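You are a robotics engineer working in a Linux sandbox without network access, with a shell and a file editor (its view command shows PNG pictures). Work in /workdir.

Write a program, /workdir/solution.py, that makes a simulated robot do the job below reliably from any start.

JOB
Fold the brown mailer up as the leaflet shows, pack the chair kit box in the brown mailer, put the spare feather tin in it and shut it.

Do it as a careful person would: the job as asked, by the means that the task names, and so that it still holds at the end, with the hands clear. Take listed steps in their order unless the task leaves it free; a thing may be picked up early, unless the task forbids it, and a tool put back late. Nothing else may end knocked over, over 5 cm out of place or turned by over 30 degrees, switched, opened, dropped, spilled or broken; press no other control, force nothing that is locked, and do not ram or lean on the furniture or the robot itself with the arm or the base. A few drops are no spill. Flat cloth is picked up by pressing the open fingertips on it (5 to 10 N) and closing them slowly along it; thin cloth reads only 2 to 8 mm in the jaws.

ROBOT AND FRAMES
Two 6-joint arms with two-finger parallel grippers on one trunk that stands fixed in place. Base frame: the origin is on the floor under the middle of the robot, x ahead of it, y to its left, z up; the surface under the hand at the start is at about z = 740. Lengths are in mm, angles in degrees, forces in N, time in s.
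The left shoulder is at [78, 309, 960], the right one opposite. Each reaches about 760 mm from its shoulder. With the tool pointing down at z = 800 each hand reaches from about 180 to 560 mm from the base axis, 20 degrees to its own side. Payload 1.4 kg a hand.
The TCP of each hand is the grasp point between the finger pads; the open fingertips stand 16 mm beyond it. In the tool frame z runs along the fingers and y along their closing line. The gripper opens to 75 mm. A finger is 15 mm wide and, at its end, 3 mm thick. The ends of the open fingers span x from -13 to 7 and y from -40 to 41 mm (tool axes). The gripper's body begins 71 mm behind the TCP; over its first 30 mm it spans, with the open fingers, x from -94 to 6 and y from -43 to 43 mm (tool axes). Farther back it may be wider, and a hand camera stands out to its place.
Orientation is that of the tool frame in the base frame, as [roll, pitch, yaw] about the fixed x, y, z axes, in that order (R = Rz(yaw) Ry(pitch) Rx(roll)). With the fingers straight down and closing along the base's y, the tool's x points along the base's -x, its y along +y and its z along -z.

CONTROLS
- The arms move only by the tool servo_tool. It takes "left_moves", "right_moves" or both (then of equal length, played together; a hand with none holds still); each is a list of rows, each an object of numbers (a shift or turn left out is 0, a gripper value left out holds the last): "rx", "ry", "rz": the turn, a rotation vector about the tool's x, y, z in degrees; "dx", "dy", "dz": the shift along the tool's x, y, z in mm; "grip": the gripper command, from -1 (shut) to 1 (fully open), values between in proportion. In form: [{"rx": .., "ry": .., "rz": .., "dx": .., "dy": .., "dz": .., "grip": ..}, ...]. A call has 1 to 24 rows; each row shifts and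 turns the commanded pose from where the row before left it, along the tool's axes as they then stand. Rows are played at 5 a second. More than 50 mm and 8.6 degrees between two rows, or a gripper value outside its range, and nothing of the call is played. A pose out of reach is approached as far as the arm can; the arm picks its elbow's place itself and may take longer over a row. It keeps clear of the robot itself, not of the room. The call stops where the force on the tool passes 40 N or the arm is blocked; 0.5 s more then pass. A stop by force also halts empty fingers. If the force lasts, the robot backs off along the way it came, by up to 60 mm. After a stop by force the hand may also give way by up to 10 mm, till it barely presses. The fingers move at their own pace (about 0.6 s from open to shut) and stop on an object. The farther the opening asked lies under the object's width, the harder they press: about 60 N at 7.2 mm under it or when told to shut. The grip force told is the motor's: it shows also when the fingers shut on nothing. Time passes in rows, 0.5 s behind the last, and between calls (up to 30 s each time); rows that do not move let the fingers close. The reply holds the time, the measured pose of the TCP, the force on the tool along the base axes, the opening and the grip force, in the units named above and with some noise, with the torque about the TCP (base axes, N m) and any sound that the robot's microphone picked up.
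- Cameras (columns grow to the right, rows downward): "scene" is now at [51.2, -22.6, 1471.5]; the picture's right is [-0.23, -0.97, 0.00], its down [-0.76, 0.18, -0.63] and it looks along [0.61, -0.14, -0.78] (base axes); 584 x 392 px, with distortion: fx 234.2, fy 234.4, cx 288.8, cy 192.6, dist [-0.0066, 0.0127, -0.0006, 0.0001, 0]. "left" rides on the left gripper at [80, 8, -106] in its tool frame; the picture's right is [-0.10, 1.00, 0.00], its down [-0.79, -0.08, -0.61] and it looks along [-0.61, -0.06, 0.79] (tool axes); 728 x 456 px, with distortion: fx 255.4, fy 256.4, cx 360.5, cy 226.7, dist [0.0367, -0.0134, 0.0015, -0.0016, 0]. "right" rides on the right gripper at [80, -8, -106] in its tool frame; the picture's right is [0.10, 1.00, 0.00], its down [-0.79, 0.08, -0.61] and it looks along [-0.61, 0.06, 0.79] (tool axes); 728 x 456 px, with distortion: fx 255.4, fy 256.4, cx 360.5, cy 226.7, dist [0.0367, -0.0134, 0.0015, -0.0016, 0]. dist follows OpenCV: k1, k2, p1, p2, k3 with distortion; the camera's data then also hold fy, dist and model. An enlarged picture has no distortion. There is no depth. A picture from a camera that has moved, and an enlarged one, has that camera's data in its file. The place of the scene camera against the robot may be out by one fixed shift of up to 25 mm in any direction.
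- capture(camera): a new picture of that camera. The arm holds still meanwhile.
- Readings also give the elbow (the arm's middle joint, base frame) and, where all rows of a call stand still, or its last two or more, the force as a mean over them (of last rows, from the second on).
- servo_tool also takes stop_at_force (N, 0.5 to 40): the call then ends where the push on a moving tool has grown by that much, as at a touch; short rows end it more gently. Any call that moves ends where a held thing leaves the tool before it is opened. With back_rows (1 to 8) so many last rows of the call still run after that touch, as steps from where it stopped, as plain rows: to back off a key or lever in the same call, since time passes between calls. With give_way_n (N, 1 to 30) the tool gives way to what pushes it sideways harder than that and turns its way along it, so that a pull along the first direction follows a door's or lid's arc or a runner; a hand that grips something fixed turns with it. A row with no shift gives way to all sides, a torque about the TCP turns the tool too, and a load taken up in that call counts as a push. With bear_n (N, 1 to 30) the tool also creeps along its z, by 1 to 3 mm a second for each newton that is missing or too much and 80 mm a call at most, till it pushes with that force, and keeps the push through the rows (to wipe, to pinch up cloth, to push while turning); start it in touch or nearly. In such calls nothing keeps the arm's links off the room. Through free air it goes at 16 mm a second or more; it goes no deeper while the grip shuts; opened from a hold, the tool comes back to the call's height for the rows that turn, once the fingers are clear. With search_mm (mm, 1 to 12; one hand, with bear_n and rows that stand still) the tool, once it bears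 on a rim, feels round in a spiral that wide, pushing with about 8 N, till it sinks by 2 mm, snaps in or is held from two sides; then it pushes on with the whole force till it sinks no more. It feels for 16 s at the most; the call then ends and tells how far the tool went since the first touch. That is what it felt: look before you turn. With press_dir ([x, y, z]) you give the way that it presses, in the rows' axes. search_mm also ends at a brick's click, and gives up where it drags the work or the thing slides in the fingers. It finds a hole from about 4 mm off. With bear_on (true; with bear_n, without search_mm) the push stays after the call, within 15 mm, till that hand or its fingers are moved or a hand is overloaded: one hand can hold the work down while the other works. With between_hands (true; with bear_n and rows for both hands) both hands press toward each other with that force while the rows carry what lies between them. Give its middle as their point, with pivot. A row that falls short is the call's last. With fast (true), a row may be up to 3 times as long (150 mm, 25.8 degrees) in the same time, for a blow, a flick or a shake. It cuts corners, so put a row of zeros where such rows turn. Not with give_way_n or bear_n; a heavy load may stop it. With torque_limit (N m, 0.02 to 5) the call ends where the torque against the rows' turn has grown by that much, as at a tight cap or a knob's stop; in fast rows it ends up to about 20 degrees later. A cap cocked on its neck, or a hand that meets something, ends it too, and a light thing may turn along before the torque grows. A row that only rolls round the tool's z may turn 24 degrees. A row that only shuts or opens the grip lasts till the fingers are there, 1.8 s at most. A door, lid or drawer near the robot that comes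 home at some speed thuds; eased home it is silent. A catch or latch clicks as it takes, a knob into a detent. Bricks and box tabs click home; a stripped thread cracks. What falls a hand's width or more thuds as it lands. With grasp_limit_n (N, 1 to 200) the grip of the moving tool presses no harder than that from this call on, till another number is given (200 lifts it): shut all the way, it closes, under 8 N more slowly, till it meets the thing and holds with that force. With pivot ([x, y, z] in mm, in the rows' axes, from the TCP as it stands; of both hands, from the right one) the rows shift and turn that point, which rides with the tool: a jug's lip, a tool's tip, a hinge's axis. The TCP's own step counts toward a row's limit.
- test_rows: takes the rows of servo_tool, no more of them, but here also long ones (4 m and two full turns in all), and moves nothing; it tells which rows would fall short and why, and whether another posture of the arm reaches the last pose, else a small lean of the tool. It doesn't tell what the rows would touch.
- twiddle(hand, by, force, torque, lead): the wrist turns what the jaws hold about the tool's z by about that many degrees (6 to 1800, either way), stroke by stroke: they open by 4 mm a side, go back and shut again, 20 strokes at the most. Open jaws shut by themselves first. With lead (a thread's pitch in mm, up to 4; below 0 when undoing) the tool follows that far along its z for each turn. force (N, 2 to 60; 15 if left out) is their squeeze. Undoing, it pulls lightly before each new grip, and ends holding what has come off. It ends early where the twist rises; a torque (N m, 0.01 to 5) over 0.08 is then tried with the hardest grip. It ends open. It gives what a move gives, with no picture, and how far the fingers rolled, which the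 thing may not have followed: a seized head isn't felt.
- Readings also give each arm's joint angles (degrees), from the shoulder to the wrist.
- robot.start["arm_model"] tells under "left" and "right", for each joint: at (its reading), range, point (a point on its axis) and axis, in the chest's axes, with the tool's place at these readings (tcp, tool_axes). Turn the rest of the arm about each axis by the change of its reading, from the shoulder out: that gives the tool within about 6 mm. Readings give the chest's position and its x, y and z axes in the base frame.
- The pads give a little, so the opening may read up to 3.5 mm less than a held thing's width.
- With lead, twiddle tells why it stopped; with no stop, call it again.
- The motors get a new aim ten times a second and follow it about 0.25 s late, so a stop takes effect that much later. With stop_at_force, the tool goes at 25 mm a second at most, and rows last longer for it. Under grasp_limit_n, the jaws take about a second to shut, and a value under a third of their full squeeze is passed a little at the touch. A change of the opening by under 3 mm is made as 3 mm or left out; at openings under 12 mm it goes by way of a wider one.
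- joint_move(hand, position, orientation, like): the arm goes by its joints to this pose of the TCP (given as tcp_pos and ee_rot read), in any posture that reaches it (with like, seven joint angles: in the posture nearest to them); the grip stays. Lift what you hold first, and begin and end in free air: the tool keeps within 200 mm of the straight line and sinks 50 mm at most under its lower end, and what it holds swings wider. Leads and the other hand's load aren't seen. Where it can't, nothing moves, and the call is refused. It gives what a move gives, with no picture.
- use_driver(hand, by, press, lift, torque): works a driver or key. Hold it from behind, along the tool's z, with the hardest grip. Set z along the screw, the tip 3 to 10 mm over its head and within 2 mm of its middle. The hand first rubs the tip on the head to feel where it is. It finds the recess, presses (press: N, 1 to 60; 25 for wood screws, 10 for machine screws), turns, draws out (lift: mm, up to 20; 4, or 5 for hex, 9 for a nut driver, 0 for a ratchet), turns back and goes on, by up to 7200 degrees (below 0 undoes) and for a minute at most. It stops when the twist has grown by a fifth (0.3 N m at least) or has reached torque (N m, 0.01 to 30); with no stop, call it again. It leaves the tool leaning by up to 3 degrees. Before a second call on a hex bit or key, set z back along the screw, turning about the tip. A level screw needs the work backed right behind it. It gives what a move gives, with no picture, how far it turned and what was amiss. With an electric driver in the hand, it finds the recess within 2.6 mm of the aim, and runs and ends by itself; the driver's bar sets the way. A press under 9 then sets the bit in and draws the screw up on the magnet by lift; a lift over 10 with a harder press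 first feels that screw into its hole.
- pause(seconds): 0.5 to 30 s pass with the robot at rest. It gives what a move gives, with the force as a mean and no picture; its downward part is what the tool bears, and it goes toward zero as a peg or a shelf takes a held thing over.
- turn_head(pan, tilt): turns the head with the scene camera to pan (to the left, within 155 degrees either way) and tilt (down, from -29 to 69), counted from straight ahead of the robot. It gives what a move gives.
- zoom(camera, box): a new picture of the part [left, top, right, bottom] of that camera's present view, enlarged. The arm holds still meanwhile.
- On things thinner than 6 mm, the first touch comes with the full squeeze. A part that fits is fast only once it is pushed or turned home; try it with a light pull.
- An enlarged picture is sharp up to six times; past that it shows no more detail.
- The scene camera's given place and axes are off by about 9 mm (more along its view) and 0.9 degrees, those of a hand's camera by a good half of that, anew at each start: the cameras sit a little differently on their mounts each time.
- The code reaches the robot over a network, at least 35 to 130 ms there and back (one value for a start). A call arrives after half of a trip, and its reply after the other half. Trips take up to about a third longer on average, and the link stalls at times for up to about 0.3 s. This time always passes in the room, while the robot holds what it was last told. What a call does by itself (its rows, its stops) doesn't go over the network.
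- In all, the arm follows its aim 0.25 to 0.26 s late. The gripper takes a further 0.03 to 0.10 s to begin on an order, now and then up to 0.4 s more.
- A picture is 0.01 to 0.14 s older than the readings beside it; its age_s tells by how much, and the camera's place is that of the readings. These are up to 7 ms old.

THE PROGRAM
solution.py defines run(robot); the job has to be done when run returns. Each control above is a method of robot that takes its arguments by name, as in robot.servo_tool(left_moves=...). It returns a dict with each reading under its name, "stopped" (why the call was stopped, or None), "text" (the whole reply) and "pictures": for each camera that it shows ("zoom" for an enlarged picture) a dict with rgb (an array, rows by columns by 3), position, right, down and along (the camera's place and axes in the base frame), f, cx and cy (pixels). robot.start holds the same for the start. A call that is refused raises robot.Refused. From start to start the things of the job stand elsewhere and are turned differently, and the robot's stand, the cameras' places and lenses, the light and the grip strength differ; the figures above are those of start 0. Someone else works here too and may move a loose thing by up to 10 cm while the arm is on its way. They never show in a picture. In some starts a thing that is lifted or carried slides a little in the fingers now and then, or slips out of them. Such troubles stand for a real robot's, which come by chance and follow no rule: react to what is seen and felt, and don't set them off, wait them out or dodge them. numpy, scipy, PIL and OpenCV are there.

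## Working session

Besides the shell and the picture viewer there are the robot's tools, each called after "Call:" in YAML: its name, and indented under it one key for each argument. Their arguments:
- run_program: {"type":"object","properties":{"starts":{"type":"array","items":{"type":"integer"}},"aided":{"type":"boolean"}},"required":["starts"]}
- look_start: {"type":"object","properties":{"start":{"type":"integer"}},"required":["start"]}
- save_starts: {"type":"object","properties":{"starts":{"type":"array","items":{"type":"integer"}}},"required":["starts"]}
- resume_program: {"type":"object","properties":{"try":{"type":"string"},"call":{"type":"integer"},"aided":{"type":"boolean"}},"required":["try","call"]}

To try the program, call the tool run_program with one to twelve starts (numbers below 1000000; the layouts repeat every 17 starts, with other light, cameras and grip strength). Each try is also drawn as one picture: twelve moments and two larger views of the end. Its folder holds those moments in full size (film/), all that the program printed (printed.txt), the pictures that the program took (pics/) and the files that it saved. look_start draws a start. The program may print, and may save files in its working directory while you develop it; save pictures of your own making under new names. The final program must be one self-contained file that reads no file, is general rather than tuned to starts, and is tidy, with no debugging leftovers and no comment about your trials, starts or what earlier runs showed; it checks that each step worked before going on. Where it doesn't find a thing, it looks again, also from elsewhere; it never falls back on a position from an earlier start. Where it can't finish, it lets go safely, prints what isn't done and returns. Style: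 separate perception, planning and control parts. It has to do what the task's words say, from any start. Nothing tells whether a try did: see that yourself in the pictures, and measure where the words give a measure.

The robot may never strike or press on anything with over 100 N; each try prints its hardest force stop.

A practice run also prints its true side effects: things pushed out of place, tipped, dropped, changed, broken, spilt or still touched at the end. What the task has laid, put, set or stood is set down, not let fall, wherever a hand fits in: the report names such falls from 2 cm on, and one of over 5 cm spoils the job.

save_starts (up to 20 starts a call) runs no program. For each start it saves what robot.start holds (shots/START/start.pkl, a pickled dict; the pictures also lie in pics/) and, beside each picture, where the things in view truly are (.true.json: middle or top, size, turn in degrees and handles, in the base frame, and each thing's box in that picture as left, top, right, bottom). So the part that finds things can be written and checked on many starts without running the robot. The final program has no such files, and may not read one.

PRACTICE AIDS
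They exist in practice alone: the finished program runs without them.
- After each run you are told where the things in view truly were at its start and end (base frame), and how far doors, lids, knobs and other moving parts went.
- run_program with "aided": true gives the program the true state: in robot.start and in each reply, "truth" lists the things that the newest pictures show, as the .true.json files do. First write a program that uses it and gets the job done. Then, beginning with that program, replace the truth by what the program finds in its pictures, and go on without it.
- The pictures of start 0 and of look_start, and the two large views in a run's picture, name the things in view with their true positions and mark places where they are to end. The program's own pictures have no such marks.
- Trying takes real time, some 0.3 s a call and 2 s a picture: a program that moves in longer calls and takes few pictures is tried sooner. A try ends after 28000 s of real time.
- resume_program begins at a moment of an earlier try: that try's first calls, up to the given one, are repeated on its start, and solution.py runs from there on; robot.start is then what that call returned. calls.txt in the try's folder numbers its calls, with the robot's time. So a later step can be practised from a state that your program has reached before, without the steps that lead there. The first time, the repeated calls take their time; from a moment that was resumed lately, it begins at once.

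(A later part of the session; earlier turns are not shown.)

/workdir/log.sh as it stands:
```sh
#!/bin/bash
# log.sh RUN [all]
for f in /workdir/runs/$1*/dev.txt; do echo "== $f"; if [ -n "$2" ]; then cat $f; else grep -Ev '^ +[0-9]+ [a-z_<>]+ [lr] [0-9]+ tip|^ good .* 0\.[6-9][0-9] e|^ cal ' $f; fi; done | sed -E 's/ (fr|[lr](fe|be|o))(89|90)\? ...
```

```bash
cd /workdir; cat src/d_move.py; cat src/z_dev.py
```

```text
# ======================================================================================
# Control
# ======================================================================================

Aim = namedtuple('Aim', 'p R opening')


def row_between(a, b):
    values = np.r_[a.R.T @ (b.p - a.p), rvec(a.R.T @ b.R), np.clip(b.opening / 37.5 - 1, -1, 1)]
    return dict(zip(('dx', 'dy', 'dz', 'rx', 'ry', 'rz', 'grip'), values.tolist()))


def straight(a, b, step, degrees):
    n = steps_needed(a, b, step, degrees)
    return [Aim(*between(a, b, k / n), a.opening + (b.opening - a.opening) * k / n) for k in range(1, n + 1)]


class Rig:
    """Turns keys into rows. Rows are relative, so it keeps what each hand was last told."""

    def __init__(self, robot):
        self.robot, self.reading, self.clicks, self.adrift = robot, robot.start, 0, set()
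        self.calibrations = {hand: Calibration(hand) for hand in SIDE}
        self.aims = {hand: Aim(*self.pose(hand), self.width(hand)) for hand in SIDE}

    def pose(self, hand):
        return vec(*self.reading[hand + '_tcp_pos']), Rotation.from_euler('xyz', self.reading[hand + '_ee_rot'], degrees=True).as_matrix()

    def width(self, hand):
        return self.reading[hand + '_width']

    def posture(self, hand):
        return self.calibrations[hand].posture(solve(hand, self.pose(hand)))

    def shape(self, hand):
        return arm_shape(hand, self.posture(hand), self.width(hand), True)

    def in_sight(self):
        """Points and radii that cover what the scene camera sees of the robot."""
        upper_arms = [(np.linspace(*self.posture(hand).joints[1:3], 9), np.full(9, 40)) for hand in SIDE]
        return [*map(self.shape, SIDE), *upper_arms, (apply(self.calibrations['right'].base, PLATE), np.full(len(PLATE), 8))]

    def note(self, reply):
        self.reading = reply
        self.clicks += bool(re.search(r'heard.*click', reply['text']))
        return reply['text']

    def pause(self, seconds):
        self.note(self.robot.pause(seconds=seconds))

    def play(self, hand, aims, pinching=False, slips=0, **options):
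        """Plays the aims; card that slips out of a mere pinch is no reason to give up."""
        while aims:
            batch, aims = aims[:24], aims[24:]
            rows = [row_between(a, b) for a, b in zip([self.aims[hand]] + batch, batch)]
            text = self.note(self.robot.servo_tool(**{hand + '_moves': rows}, **options))
            self.aims[hand] = batch[-1]
            if self.reading['stopped']:
                holding, row = self.aims[OTHER[hand]], re.search(r'stopped in row (\d+)', text)
                self.aims = {h: Aim(*self.pose(h), min(self.aims[h].opening, self.width(h)) if h == hand else holding.opening) for h in SIDE}
                self.adrift.update(SIDE)
                if not (pinching and row and 'left the tool' in text and slips < 5):
                    raise Trouble(f'the {hand} hand was stopped: {self.reading["stopped"]}')
                slips, rest = slips + 1, batch[int(row.group(1)) - 1:] + aims
                self.play(OTHER[hand], straight(self.aims[OTHER[hand]], holding, 10, 5), True, slips)
                aims = straight(self.aims[hand]._replace(opening=rest[0].opening), rest[0], 9, 5) + rest[1:]
            elif 'out of reach' in text:
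                p, R = self.pose(hand)
                self.aims[hand] = Aim(batch[-1].p if 'short by 0.0 mm' in text else p, R, batch[-1].opening)
                self.adrift.add(hand)
                if aims or steps_needed(self.aims[hand], batch[-1], 25, 10) > 1:
                    raise Trouble(f'the {hand} hand fell short')

    def move(self, hand, keys, step=12, degrees=5, **options):
        """Through keys that are given in the world."""
        aims = [self.aims[hand]]
        for key in spread(list(keys), step, degrees):
            q = np.clip(joint_aim(self.calibrations[hand], key)[1], *JOINT_RANGE.T)
            aim = Aim(*forward(hand, q)[:2], asked_opening(key))
            aims += straight(aims[-1], aim, 1.4 * step, 1.4 * degrees)
        self.play(hand, aims[1:], **options)

    def grip(self, hand, openings, **options):
        self.play(hand, [self.aims[hand]._replace(opening=opening) for opening in openings], **options)
        return self.width(hand)

    def travel(self, hand, route, opening):
        """Along straight lines in joint space, through free air, where the hand has to end up as it is told."""
        for goal in route:
            if hand in self.adrift:
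                self.anchor(hand)
            start = solve(hand, self.aims[hand][:2])
            p, R = forward(hand, np.linspace(start, goal, 51))[:2]
            pace = max(norm(np.diff(p, axis=0)).max() / 46, norm(rvec(tr(R[:-1]) @ R[1:])).max() / 8.2)
            p, R = forward(hand, np.linspace(start, goal, int(50 * pace) + 2)[1:])[:2]
            self.play(hand, [Aim(*pose, opening) for pose in zip(p, R)])
        if hand in self.adrift or steps_needed(self.pose(hand), self.aims[hand], 10, 3) > 1:
            self.anchor(hand)

    def anchor(self, hand):
        """After a stop or a shortfall it is not exactly known what the hand was told; a joint move settles that."""
        p, R, _ = self.aims[hand]
        with suppress(self.robot.Refused):
            self.note(self.robot.joint_move(hand=hand, position=p.tolist(), like=list(self.reading[hand + '_joint angles']),
                                            orientation=Rotation.from_matrix(R).as_euler('xyz', degrees=True).tolist()))
            self.adrift.discard(hand)

    def stow(self, hand):
        """From the start, before anything is known of the room: towards the shoulder, then out of the camera's view."""
        (p, R), centre = self.pose(hand), shoulder(hand)
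        out = (p - centre) * [1, 1, 0]
        near = centre + out * min(1, 270 / norm(out)) + (max(p[2], 990) - centre[2]) * Z
        self.travel(hand, [solve(hand, (near, R)), PARKED[hand]], 75)

    def back_off(self, hand):
        """Out of whatever touch the hand is in: the load off, the fingers a little wider, and back the way they point."""
        p, R = self.pose(hand)
        width = self.width(hand)
        opening = min(75, width + 22) if width > 1 else 0
        aims = straight(self.aims[hand], Aim(p, R, self.aims[hand].opening), 12, 5) + [Aim(p, R, opening)] * 4
        self.play(hand, aims + straight(aims[-1], Aim(p - 60 * R[:, 2] + 15 * Z, R, opening), 15, 5), pinching=True)


Hold = namedtuple('Hold', 'clamp spot angles')


class Hands:
    """What all steps need: ways through free air, a hold on the mailer, and putting it and the goods where they suit."""

    def __init__(self, rig, eyes):
        self.rig, self.eyes = rig, eyes
        self.planner = Planner(rig.calibrations, eyes.room)
        self.random = np.random.default_rng(0)
        self.hold = None

    def move(self, hand, keys, *pace, **options):
        """Through keys of the mailer's frame."""
        self.rig.move(hand, [placed(key, self.eyes.spot) for key in keys], *pace, **options)

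    def move_hold(self, keys, *pace):
        self.rig.move(self.hold.clamp.hand, [placed(key, self.hold.spot) for key in keys], *pace)

    def space(self, hand, but=None):
        goods = [name for name in self.eyes.room.goods if name != but]
        return Space(self.planner, hand, self.eyes.spot, self.eyes.angles, self.rig.shape(OTHER[hand]), goods)

    def go(self, hand, q, opening):
        start = solve(hand, self.rig.aims[hand][:2])
        self.rig.travel(hand, self.space(hand).route(start, q, max(opening, self.rig.width(hand)), self.random), opening)

    def go_to(self, hand, key):
        self.go(hand, joint_aim(self.rig.calibrations[hand], placed(key, self.eyes.spot))[0], key.width)

    def approach(self, hand, key):
        """Goes to a key; a mailer that no hand holds is then checked to be still in its place."""
        spot = self.eyes.spot
        self.go_to(hand, key)
        if not self.hold:
            self.eyes.look()
            if apart(spot, self.eyes.spot) > 14:
                raise Trouble('the mailer has moved')

    def parked(self, hand):
        return np.abs(solve(hand, self.rig.aims[hand][:2]) - PARKED[hand]).max() < 4

    def park(self, *hands):
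        for hand in hands:
            if not self.parked(hand):
                self.go(hand, PARKED[hand], self.rig.aims[hand].opening)

    def calibrate(self, hand):
        spot, sightings = self.eyes.spot, []
        for q in self.planner.viewpoints(hand, self.eyes.mounts[hand], spot, self.random):
            if len(sightings) < SIGHTINGS:
                self.go(hand, q, 75)
                with suppress(Trouble):
                    sightings.append(self.eyes.sighting(hand))
        self.park(hand)
        self.eyes.look()
        if apart(spot, self.eyes.spot) > 6 or len(sightings) < SIGHTINGS - 3:
            raise Trouble('the blank has moved, or was seen too seldom')
        agreeing = [s for s, misfit in zip(sightings, fit_calibration(hand, sightings)[1]) if misfit < 3]
        if len(agreeing) < SIGHTINGS - 3:
            raise Trouble('the sightings disagree')
        self.rig.calibrations[hand] = fit_calibration(hand, agreeing)[0]
        self.centre_world()

    def centre_world(self):
        """Shifts the world frame onto the frame of the arms, in which the working places are given."""
        fitted = [calibration for calibration in self.rig.calibrations.values() if calibration.fitted]
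        shift = np.mean([calibration.values[4, :3] for calibration in fitted], 0) * [-1, -1, 0]
        self.rig.calibrations.update({calibration.hand: calibration.shifted(shift) for calibration in fitted})
        self.eyes.shift_world(shift)

    # ------------------------------------------------------------ holding and moving the mailer

    def let_go(self):
        if self.hold:
            above, astride = clamp_entry(self.hold.clamp, self.hold.angles)
            self.move_hold([self.hold.clamp.key, astride, above], 14)
            if not any(is_locked(self.eyes.angles, s) for s in (1, -1)):
                self.eyes.angles['front'] = self.hold.angles['front']
            self.hold = None

    def stand_clear(self):
        """Both hands away from the table, and a new look at all that is on it."""
        if not all(map(self.parked, SIDE)):
            self.let_go()
            self.park(*SIDE)
            self.eyes.look(spring=10)
            self.eyes.look_at_goods(list(self.eyes.room.goods))

    def take(self, clamp):
        if self.hold and self.hold.clamp == clamp:
            return
        self.stand_clear()
        above, astride = clamp_entry(clamp, self.eyes.angles)
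        self.approach(clamp.hand, above)
        self.hold = Hold(clamp, self.eyes.spot, dict(self.eyes.angles))
        self.move(clamp.hand, [above, astride, clamp.key], 14, grasp_limit_n=40)
        if not 1 < self.rig.grip(clamp.hand, [clamp.key.width + 13] * 4 + [0] * 4) < clamp.key.width + 5:
            raise Trouble('the fingers missed the wall')
        self.move_hold([pinned(clamp.key)], 5)
        if clamp.wall == 'front':
            self.eyes.angles['front'] = 90
        self.eyes.look()

    def carry(self, end):
        """Takes the held mailer to a spot, just off the table."""
        key, start = self.hold.clamp.key, self.hold.spot
        goal = start + end - self.eyes.spot
        way = [placed(shifted(key, 10 * Z), spot) for spot in np.linspace(start, goal, int(apart(start, goal) / 20) + 2)]
        self.rig.move(self.hold.clamp.hand, [placed(key, start)] + way + [placed(k, goal) for k in (key, pinned(key))], 20, 4)
        self.hold, self.eyes.spot = self.hold._replace(spot=goal), end
        self.eyes.look({name: reach for name, reach in springy(self.eyes.angles, 6).items() if name != 'front'})

    def prepare(self, stage, but=None):
        """Puts the mailer where the stage has room, the goods (but one) out of its way, and the holding hand in its place."""
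        planner, best, carried = self.planner, self.planner.best_spot(stage), 0
        for _ in range(9):
            spot, shape, held = self.eyes.spot, self.eyes.angles, self.hold and self.hold.clamp
            clamp, end = None, spot
            if not planner.will_do(stage, spot, best, carried):
                locked = [side_clamp('right')] if is_locked(shape, -1) else []
                clamp, end = planner.carries([c for c in (held, stage.clamp) if c] + locked + FRONT_CLAMPS, shape, spot, best)[0]
            goods = planner.in_the_way(lambda names: planner.margin(stage, best if clamp else spot, set(names) - {but}))
            if clamp:
                goods += planner.in_the_way(lambda names: planner.leg_margin(clamp.hand, [clamp.key], shape, spot, end, names))
            if goods:
                self.set_aside(goods[0])
            elif clamp:
                self.take(clamp)
                self.park(OTHER[clamp.hand])
                self.carry(end)
                carried += end is best
            elif held == stage.clamp:
                return
            elif stage.clamp:
                self.take(stage.clamp)
            else:
                self.stand_clear()
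        raise Trouble('the mailer could not be put in place')

    def place_blank(self):
        """Slides the flat blank under two fingertips till a hand can get at its front wall; gives the stance for that."""
        planner = self.planner
        for _ in range(10):
            spot, shape = self.eyes.spot, self.eyes.angles
            stance, goal = planner.front_wall_place(spot)
            goods = planner.in_the_way(lambda names: planner.margin(front_wall_stage(stance), goal, names))
            distance = norm(goal - spot)
            if distance > 0:
                way = (goal - spot) / distance
                end = spot + way * (min(distance, 90) + DRAG_LAG)
                hand, key = planner.drag(shape, spot, end)
                goods += planner.in_the_way(lambda names: planner.leg_margin(hand, [key], shape, spot, end, names))
            if goods:
                self.set_aside(goods[0])
            elif distance == 0:
                self.park(OTHER[stance.hand])
                return stance
            else:
                self.park(OTHER[hand])
                self.approach(hand, shifted(key, 30 * Z))
                pull = [placed(key, at)._replace(force=key.force + 3 * way) for at in (self.eyes.spot, end)]
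                lift = [placed(k, end) for k in (key, shifted(key, 3 * Z), shifted(key, 60 * Z))]
                self.rig.move(hand, [placed(k, self.eyes.spot) for k in touch_down(key)] + pull + lift, 9)
                self.eyes.spot = end - way * DRAG_LAG
                self.eyes.look(reach=40)
        raise Trouble('the blank could not be slid into place')

    # ------------------------------------------------------------ the goods

    def way_out(self):
        """Up from the mailer's floor to where the open hand is in front of the tuck flap's edge."""
        return rot(Z, self.eyes.spot[2]) @ (-20, 0, 85)

    def pick_up(self, name, ends):
        """Grasps a good with the left hand; gives the keys that take it on to the best of these ends."""
        eyes = self.eyes
        point, yaw = eyes.good_place(name)
        opening, rise = (RELEASE + 2, self.way_out()) if name in eyes.packed else (75, 70 * Z)
        above, *keys = self.space('left', name).carry(name, point, yaw, opening, rise, ends)
        self.go('left', joint_aim(self.rig.calibrations['left'], opened(above, opening))[0], opening)
        seen = eyes.good_near(eyes.hand_view('left')[0], name, point, 14)
        turned = 0 if seen is None or name == 'tin' else wrap(seen[2] - yaw, 180)
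        if seen is None or abs(turned) > 12:
            raise Trouble(f'the {name} is not where it was')
        grasp, lift = (tipped(key, rot(Z, turned), point, (seen - point) * [1, 1, 0]) for key in keys[:2])
        self.rig.move('left', [shifted(opened(grasp, opening), 35 * Z), opened(grasp, opening)], 14)
        eyes.packed.pop(name, None)
        eyes.room.goods[name] = seen
        if abs(self.rig.grip('left', [0] * 6, grasp_limit_n=GRIP_FORCE[name]) - SIZES[name][1] + 1) > 4:
            raise Trouble(f'the {name} is not in the fingers')
        return [lift] + keys[2:]

    def transfer(self, name, ends):
        """Takes a good to the best of these ends, sets it down there and looks where it has come to lie."""
        *way, last = self.pick_up(name, ends)
        self.rig.move('left', way + [shifted(last, 18 * Z)], 20)
        self.rig.move('left', [last], 4)
        self.rig.grip('left', [RELEASE] * 3)
        self.rig.move('left', [shifted(opened(last, RELEASE), rise) for rise in (35 * Z, self.way_out())], 15)
        self.eyes.room.goods[name] = vec(*last.p[:2], np.degrees(np.arctan2(*last.R[1::-1, 0])))
        self.stand_clear()

    def set_aside(self, name):
        """The kit box needs the most room, so it goes first if it has to go at all."""
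        self.stand_clear()
        stage = STAGES['inner', 1]
        if 'kit' in self.planner.in_the_way(partial(self.planner.margin, stage, self.planner.best_spot(stage))):
            name = 'kit'
        self.transfer(name, [([point + 30 * Z, point - 2 * Z], None) for point in self.planner.parking_places(name)])
        self.planner.parked.add(name)

    def recover(self, outcomes):
        """Frees both hands and looks at everything anew, with guesses at what came of the step."""
        for last in (False, False, True):
            self.free_hands()
            with suppress(Trouble):
                self.eyes.look({}, [{}, *outcomes], spring=40)
            with suppress(() if last else Trouble):
                self.park(*SIDE)
                self.eyes.look({}, [{}, *outcomes], spring=40)
                self.eyes.look_at_goods(list(self.eyes.room.goods))
                return

    def free_hands(self):
        """The working hand first, then the one that holds."""
        holder = self.hold and self.hold.clamp.hand
        for hand in sorted(SIDE, key=lambda hand: hand == holder):
            with suppress(Trouble):
                if hand == holder:
                    self.let_go()
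                elif not self.parked(hand):
                    self.rig.back_off(hand)
        if self.hold:
            self.hold = None
            with suppress(Trouble):
                self.rig.back_off(holder)


# ---------------------------------------------------------------- DEV TAIL
import pickle, time, glob, os, traceback
np.set_printoptions(precision=1, suppress=True, linewidth=190)
DEV = dict(n=0, truth=None, G=None, states={}, log=[], t0=time.time())
def pname(n):
    w=n.replace('brown mailer','').split();s={'left':1,'right':-1}.get(w[0]);r=' '.join(w[1:] if s else w)
    r={'front wall':'front','back wall':'back','tuck flap':'tuck','outer wall':'outer','wall top':'top','inner wall':'inner','lid wing':'wing'}.get(r,r)
    return (r,s) if s else r
def short(n): return n[:2] if isinstance(n,str) else 'rl'[n[1]>0]+''.join(w[0] for w in n[0].split())
def tidy(s): return re.sub(r'\[ ','[',re.sub(r'\.(?=[ \]])','',re.sub(' +',' ',s)))
LOG=open('dev.txt','w')
def say(*a):
    LOG.write(tidy(' '.join(map(str,a)))+'\n');LOG.flush()
class Spy:
    def __init__(s,robot): s.r=robot;s.start=robot.start;s.Refused=robot.Refused
    def __getattr__(s,name):
        def call(**k):
            DEV['n']+=1;r=getattr(s.r,name)(**k)
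            if r.get('truth'):
                DEV['truth']=r['truth']
                for t in r['truth']:
                    if 'brown' not in t['name'] and 'centre' in t:
                        c=vec(*t['centre']);o=DEV.setdefault(t['name'],c)
                        if norm(c-o)>1.6 and not DEV.get('carrying'): say('   MOVED',DEV['n'],t['name'],o,c-o);DEV[t['name']]=c
            if 'time_s' in r: DEV['time']=r['time_s']
            if name=='joint_move': say('   anchor',DEV['n'],k['hand'],vec(*r[k['hand']+'_tcp_pos'])-k['position'],r['stopped'])
            if name=='servo_tool':
                for l in r['text'].split('\n'):
                    if re.search('stopped|heard|out of reach|refused',l): say('   >>',DEV['n'],l[:170])
            return r
        return call
def truth_spot(name='brown mailer'):
    t=[t for t in DEV['truth'] or [] if t['name']==name]
    if not t: return None
    s=vec(*t[0]['centre'][:2],t[0]['yaw']+90*(name=='brown mailer'))
    if DEV['G'] is None: return s
    return vec(*chain(DEV['G'],on_table(s))[0][:2],wrap(s[2]+rvec(DEV['G'][1])[2]))
def truth_angles(): return {pname(t['name']):t['now'] for t in DEV['truth'] or [] if 'now' in t}
def report(eyes):
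    T=truth_angles();s=truth_spot();o=[]
    for n in PANELS:
        b=eyes.angles.get(n,0)
        if abs(b)>2 or abs(T.get(n,0))>2: o.append('%s%.0f'%(short(n),b)+('(%.0f)'%T[n] if n in T and abs(T[n]-b)>2.5 else '?'*(bool(T) and n not in T)))
    return '%s%s %s'%(eyes.spot.round(),'' if s is None else ' e%s'%(eyes.spot-s),' '.join(o))
_track=track_mailer
def track_mailer(*a):
    t=_track(*a);DEV['fits'].append('%.2f:%.0f'%(t.fit,t.score))
    v=a[0].view;pickle.dump(dict(n=DEV['n'],picture=v.picture if DEV.get('last')!=DEV['n'] else None,pose=v.pose,arms=DEV['arms'] if DEV.get('last')!=DEV['n'] else None,args=a[1:],got=tuple(t),ts=truth_spot(),ta=truth_angles()),LOOKS);LOOKS.flush();DEV['last']=DEV['n']
    return t
LOOKS=open('looks.pkl','wb')
DEV['fits']=[]
_look=Eyes.look
def look(s,*a,**k):
    DEV['fits']=[];DEV['arms']=[tuple(np.float32(x) for x in a) for a in s.rig.in_sight()]
    try: _look(s,*a,**k)
    finally: say('  look',DEV['n'],'/'.join(DEV['fits']),report(s))
Eyes.look=look
_survey=Eyes.survey
def survey(s,*a):
    try: _survey(s,*a)
    except Trouble as e: say('survey',a,e);raise
    t=truth_spot()
    if t is not None: DEV['G']=chain(on_table(s.spot),inverse(on_table(t)))
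    say('survey',s.spot,'leaflet',s.room.leaflet,'table',s.room.table,s.room.goods)
Eyes.survey=survey
_shift=Eyes.shift_world
def shift_world(s,d):
    _shift(s,d)
    if DEV['G'] is not None: DEV['G']=chain((d,np.eye(3)),DEV['G'])
Eyes.shift_world=shift_world
_good=spot_good
def spot_good(view,name,*a,**k):
    s,f=_good(view,name,*a,**k);t=truth_spot({'kit':'chair kit box','tin':'spare feather tin'}[name])
    say('   good',DEV['n'],name,s.round(),'%.2f'%f,'' if t is None else 'e%s'%vec(*(s-t)[:2],wrap(s[2]-t[2],180)*(name=='kit')));return s,f
_fit=fit_calibration
def fit_calibration(h,S):
    c,m=_fit(h,S);say('  cal',h,len(S),'misfit',m,'offsets',c.values[0],'base',c.values[4]);return c,m
_sight=Eyes.sighting
def sighting(s,h):
    try: return _sight(s,h)
    except Trouble as e: say('   sighting',DEV['n'],e);raise
Eyes.sighting=sighting
_play=Rig.play
def play(s,hand,aims,*a,**k):
    try: _play(s,hand,aims,*a,**k)
    finally:
        if DEV.get('eyes') is not None and DEV['eyes'].spot is not None:
            P=inverse(on_table(DEV['eyes'].spot));c=s.calibrations[hand];a=chain(P,c.posture(solve(hand,s.pose(hand)))[:2]);b=chain(P,c.posture(solve(hand,s.aims[hand][:2]))[:2])
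            fr=[f for f in traceback.extract_stack() if f.name not in('play','move','grip','move_hold','travel','go','go_to')][-1]
            say('     .',DEV['n'],fr.name,hand[0],len(aims),'tip',(a[0]+a[1]@TIP).round(),'lead',(b[0]+b[1]@TIP-a[0]-a[1]@TIP).round(),'%.1f'%norm(rvec(a[1].T@b[1])),'F',(P[1]@s.reading[hand+'_force']).round(),'w',s.width(hand))
Rig.play=play
for _n in ('take','carry','set_aside'):
    def _wrap(f,n):
        def g(s,*a): say('  ',n,DEV['n'],*[tuple(x) if isinstance(x,tuple) else x for x in a]);return f(s,*a)
        return g
    setattr(Hands,_n,_wrap(getattr(Hands,_n),_n))
_transfer=Hands.transfer
def transfer(s,*a):
    DEV['carrying']=True
    try: _transfer(s,*a)
    finally: DEV['carrying']=False
Hands.transfer=transfer
def plain(job,index):
    e,h=job.eyes,job.hands
    return dict(index=index,cal={k:c.values if c.fitted else None for k,c in job.rig.calibrations.items()},aims={k:tuple(a) for k,a in job.rig.aims.items()},
      reading={k:v for k,v in job.rig.reading.items() if k not in('pictures','truth')},mounts=e.mounts,fix=e.fix,wide=(e.wide.picture,e.wide.pose),spot=e.spot,angles=dict(e.angles),
      room=(e.room.table,e.room.leaflet,dict(e.room.goods)),hold=h.hold and (tuple(h.hold.clamp),)+tuple(h.hold[1:]),packed=dict(e.packed),laid=set(job.laid),clicks=(job.rig.clicks,dict(job.clicks_before)),G=DEV['G'])
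def restore(robot,S):
    job=Job.__new__(Job);real=robot.start;robot.start=dict(S['reading'],pictures={h:S['wide'][0] for h in SIDE});job.__init__(robot);e=job.eyes
    for k,v in S['cal'].items():
        if v is not None: job.rig.calibrations[k]=Calibration(k,v)
    job.rig.aims={k:Aim(*a) for k,a in S['aims'].items()};e.mounts,e.fix,e.spot,e.angles=S['mounts'],S['fix'],S['spot'],S['angles']
    e.wide=View(*S['wide']).balance(TABLE_MIDDLE);e.room=Room(*S['room'][:2]);e.room.goods=S['room'][2];job.hands=Hands(job.rig,e)
    job.hands.hold=S['hold'] and Hold(Clamp(*S['hold'][0]),*S['hold'][1:]);e.packed=S['packed'];job.laid=S.get('laid',set());DEV['G']=S['G'];job.rig.clicks,job.clicks_before=S.get('clicks',(0,{s:-1 for s in (1,-1) if is_locked(e.angles,s)}));return job
def run(robot):
    robot=Spy(robot);index=0
    if CFG.get('resume'):
        name,call=CFG['resume'];S=pickle.load(open(glob.glob('/workdir/runs/%s*/states.pkl'%name)[0],'rb'))[call];DEV['n']=call;job=restore(robot,S);index=S['index']
    else:
        job=Job(robot);job.survey()
    DEV['eyes']=job.eyes;titles=[st.title for st in job.steps()];fails=0
    def save(i): DEV['states'][DEV['n']]=plain(job,i);pickle.dump(DEV['states'],open('states.pkl','wb'))
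    def attempt(st):
        i=titles.index(st.title);save(i)
        if i>=CFG.get('until',99): raise SystemExit('until')
        def action():
            nonlocal fails
            say('STEP',i,st.title,'call',DEV['n'],'t=%s'%DEV.get('time'),'real %.0f'%(time.time()-DEV['t0']),job.eyes.packed or '');print(i,end=' ')
            try: st.action()
            except Trouble as e:
                say('TROUBLE',DEV['n'],e,[f.name for f in traceback.extract_tb(e.__traceback__)][2:]);fails+=1
                if fails>CFG.get('fails',99): raise SystemExit('trouble %s'%e)
                raise
        Job.attempt(job,st._replace(action=action))
    job.attempt=attempt
    try:
        if CFG.get('test'): return CFG['test'](job)
        job.work();save(99);print('TODO' if job.todo() else 'DONE',[st.title for st in job.todo()[:1]])
    except (Trouble,SystemExit) as e: print('GAVE UP',e);say('GAVE UP',e)
    except Exception as e: say(traceback.format_exc()[-900:]);raise
    say('END',DEV['n'],DEV.get('time'),'real %.0f'%(time.time()-DEV['t0']),report(job.eyes))
```

```bash
cd /workdir; cat src/b_zeyes.py; cat brief.sh s.sh; cat work/lk.py; cat work/t2.py
```

```text
class Eyes:
    """Takes the pictures and keeps what they tell about the room, the goods and the mailer.

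    The world frame is set by the blank as the scene camera first sees it; the hands are calibrated against it.
    """

    def __init__(self, robot, rig):
        self.robot, self.rig = robot, rig
        self.mounts = {hand: chain(inverse(rig.pose(hand)), camera_pose(robot.start['pictures'][hand])) for hand in SIDE}
        self.fix, self.wide, self.room = WORLD, None, None
        self.spot, self.angles, self.packed = None, {}, {}

    def scene_view(self, reply):
        picture, = reply['pictures'].values()
        return View(picture, chain(self.fix, camera_pose(picture))).balance(TABLE_MIDDLE)

    def overview(self):
        self.wide = self.scene_view(self.robot.capture(camera='scene'))
        return self.wide

    def close_up(self, points):
        pixels, size = self.wide.project(points.reshape(-1, 3)), vec(*self.wide.light.shape[::-1])
        half = size / 2 * np.clip((np.ptp(pixels, axis=0) / size).max() + 0.05, 0.3, 1)
        middle = np.clip((pixels.min(0) + pixels.max(0)) / 2, half, size - half)
        return self.scene_view(self.robot.zoom(camera='scene', box=np.r_[middle - half, middle + half].tolist()))

    def hand_view(self, hand):
        """A hand camera's picture, and the joint readings that go with it."""
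        picture = self.robot.capture(camera=hand)['pictures'][hand]
        q = solve(hand, chain(camera_pose(picture), inverse(self.mounts[hand])))
        return View(picture, self.rig.calibrations[hand].camera(q, self.mounts[hand])), q

    def survey(self, pan, tilt):
        """Finds the blank, corrects the scene camera's pose by it, and finds the rest of the room."""
        self.robot.turn_head(pan=pan, tilt=tilt)
        self.fix = WORLD
        spot, fit = spot_blank(self.overview())
        if fit < 0.3:
            raise Trouble('the blank was not found')
        view = self.close_up(apply(on_table(spot), card_points({})))
        seen = camera_from_blank(view, spot)[0]
        yaw = rvec(view.pose[1] @ seen[1].T)[2]
        gauge = (view.pose[0] - rot(Z, yaw) @ seen[0]) * [1, 1, 0], rot(Z, yaw)
        self.spot = vec(*chain(gauge, on_table(spot))[0][:2], spot[2] + yaw)
        self.fix = chain(chain(gauge, seen), inverse(view.pose))
        self.wide.pose = chain(self.fix, self.wide.pose)
        leaflet, fit = spot_leaflet(self.wide)
        if fit < 1.2:
            raise Trouble('the leaflet was not found')
        self.room = Room(spot_table(self.wide, self.spot, leaflet), leaflet)
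        if self.look_at_goods(SIZES):
            raise Trouble('the kit box or the tin was not found')

    def shift_world(self, shift):
        room, move = self.room, (shift, np.eye(3))
        self.fix, self.wide.pose, self.spot = chain(move, self.fix), chain(move, self.wide.pose), self.spot + shift
        room.table, room.leaflet = room.table + shift[:2], room.leaflet + shift
        room.goods = {name: spot + shift for name, spot in room.goods.items()}

    def sighting(self, hand):
        """Where the flat blank shows a hand's camera to be."""
        view, q = self.hand_view(hand)
        found, fit = spot_blank(view.balance(TABLE_MIDDLE), self.spot)
        if fit < 0.16:
            raise Trouble('the blank is not in view')
        view.pose = chain(chain(on_table(self.spot), inverse(on_table(found))), view.pose)
        return Sighting(q, self.mounts[hand], *camera_from_blank(view, self.spot))

    def look(self, loose=None, guesses=({},), reach=12, spring=0, hidden=False):
        """Follows the mailer and its hinges, beginning with each guess at what has changed.

        Loose tells how far single hinges may be off, spring how far all that a touch can move; a mailer that is
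        mostly hidden by an arm need not fit the picture as well.
        """
        def slack(shape):
            usual = {name: degrees for name, degrees in springy(shape, spring or 8).items() if spring or name in ('back', 'lid')}
            return {**usual, **(loose or {})}
        evidence = partial(Evidence, hiding=self.rig.in_sight(), table_corner=self.room.table)
        shapes = [{**self.angles, **guess} for guess in guesses]
        for search in (None, (110, 20), (280, 60)):
            spot = track_mailer(evidence(self.overview()), self.spot, shapes[0], {}, search).spot if search else self.spot
            picture = evidence(self.close_up(apply(on_table(spot), np.vstack([card_points(shape) for shape in shapes]))))
            best = max((track_mailer(picture, spot, shape, slack(shape), (reach, 2 + reach / 6)) for shape in shapes), key=lambda track: track.score)
            if best.fit > (0.18 if hidden and not search else 0.3):
                self.spot, self.angles = best.spot, best.angles
                return
        raise Trouble('the mailer does not look as expected')

    def in_mailer(self, spot):
        return (spot - self.spot) @ rot(Z, self.spot[2])

    def look_at_goods(self, names):
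        """Finds these goods, on the table or in the mailer; gives the names of those that are not to be seen."""
        room, missing = self.room, []
        area = room.table + [0, 400], room.table + TABLE_SIZE
        view = self.close_up(mesh(*zip(*area), [TABLE_Z]))

        def behind_leaflet(points):
            x, y, _ = np.moveaxis(apply(inverse(on_table(room.leaflet)), points), -1, 0)
            return (x > 0) & (y > -220 - 0.3 * x)
        for name in names:
            spot, fit = spot_good(view, name, area, ignore=behind_leaflet)
            u, v, _ = self.in_mailer(spot)
            if fit < 0.35:
                missing.append(name)
            elif is_locked(self.angles, 1) and abs(u) < 45 and abs(v) < 90:
                self.packed[name] = self.in_mailer(spot_good(view, name, (spot[:2] - 5, spot[:2] + 5), CARD)[0])
                del room.goods[name]
            else:
                room.goods[name] = spot
        return missing

    def good_place(self, name):
        """The middle of a good's underside and the good's turn, in the world."""
        if name in self.packed:
            return apply(on_table(self.spot), vec(*self.packed[name][:2], CARD))[0], self.spot[2] + self.packed[name][2]
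        return on_table(self.room.goods[name])[0], self.room.goods[name][2]

    def good_near(self, view, name, point, reach):
        """The spot of a good whose underside should be at that point, or None."""
        spot, fit = spot_good(view, name, (point[:2] - reach, point[:2] + reach), point[2] - TABLE_Z)
        return spot if fit > 0.17 else None
#!/bin/bash
# brief.sh RUN : steps, troubles, stops
for f in /workdir/runs/$1*/dev.txt; do echo "== $f"; python - $f <<'P'
import sys,re
out=[];last=''
for l in open(sys.argv[1]):
    l=l.strip()
    if l.startswith('STEP'): w=l.split();out.append('[%s@%s]'%(w[1],w[w.index('call')+1]))
    elif l.startswith('look'):
        last=l;e=re.search(r'e\[(.*?)\]',l);bad=[m for m in re.findall(r'([a-z]+)(-?\d+)\((-?\d+)\)',l) if abs(int(m[1])-int(m[2]))>9]
        fit=max(float(x.split(':')[0]) for x in l.split()[2].split('/')) if ':' in l.split()[2] else 0
        if bad or fit<.36 or e and max(abs(float(x)) for x in e.group(1).split())>3.5: out.append('{%s %.2f %s %s}'%(l.split()[1],fit,e.group(0) if e else '',' '.join('%s%s(%s)'%m for m in bad)))
    elif l.startswith('TROUBLE'): out.append('\n  '+re.sub(r'\(the readings.*one','',l)[:230]+'\n ')
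    elif l.startswith('>>'): out.append('click' if 'click' in l else 'slip@'+l.split()[1] if 'left the tool' in l else '' if 'stopped' in l or 'reach' in l else l[:80])
    elif l.startswith('set_aside'): out.append('aside-'+l.split()[-1])
    elif l.startswith('carry'): out.append('C')
    elif l.startswith(('END','GAVE','survey','Trace','File')) or 'Error' in l: out.append('\n'+re.sub(r'array|\(|\)|\'','',l)[:170]+'\n')
print(re.sub(r'\n\s*\n','\n',' '.join(out)).strip())
P
done
s () 
{ 
    ./log.sh $1 all | awk -v a=$2 -v b=$3 '{n=0; for(i=1;i<=NF;i++) if($i ~ /^[0-9]+$/){n=$i+0;break}} ($1=="STEP"){n=$(NF-3)+0} n>=a && n<=b'
}
exec(open('/workdir/work/load.py').read())
def looks(run):
    out=[]
    for f in sorted(glob.glob('/workdir/runs/%s*/looks.pkl'%run)):
        h=open(f,'rb')
        while True:
            try: d=pickle.load(h)
            except EOFError: break
            if d['picture'] is not None: out.append(dict(d,tracks=[],run=f.split('/')[-2]))
            out[-1]['tracks'].append((d['args'],d['got']))
    return out
def evid(d): return Evidence(View(d['picture'],d['pose']).balance(TABLE_MIDDLE),d['arms'],state(d['run'])[0]['room'][0])
def fmt(A,T={}): return ' '.join('%s%.0f'%(short(n)[:3],a)+('(%.0f)'%T[n] if n in T and abs(T[n]-a)>2.5 else '') for n,a in A.items() if abs(a)>2 or abs(T.get(n,0))>2)
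def score(ev,spot,A):
    (s,),(w,)=ev.support(on_table(spot),ev.rim(spot,A),1.1);return '%.0f/%.0f=%.2f'%(s,w,s/(w+20))
exec(open('lk.py').read())
S,P=state('112_start66',182)
print(S['spot'],fmt(S['angles']),P.room.leaflet,P.room.table,P.room.goods,[c.values[4] for c in P.calibrations.values()])
for n,st in STAGES.items():
    t=time.time();b=P.best_spot(st);print(n,b,P.margin(st,[b,S['spot']]),'%.1f'%(time.time()-t))
st=STAGES['front ear',-1];b=P.best_spot(st);sh=S['angles']
print('card',P.card_margin(sh,np.linspace(S['spot'],b,7)))
for c in FRONT_CLAMPS:
    print(tuple(c),[P.key_margin(c.hand,k,sh,np.linspace(S['spot'],b,3)) for k in (c.key,clamp_entry(c,sh)[0])])
```

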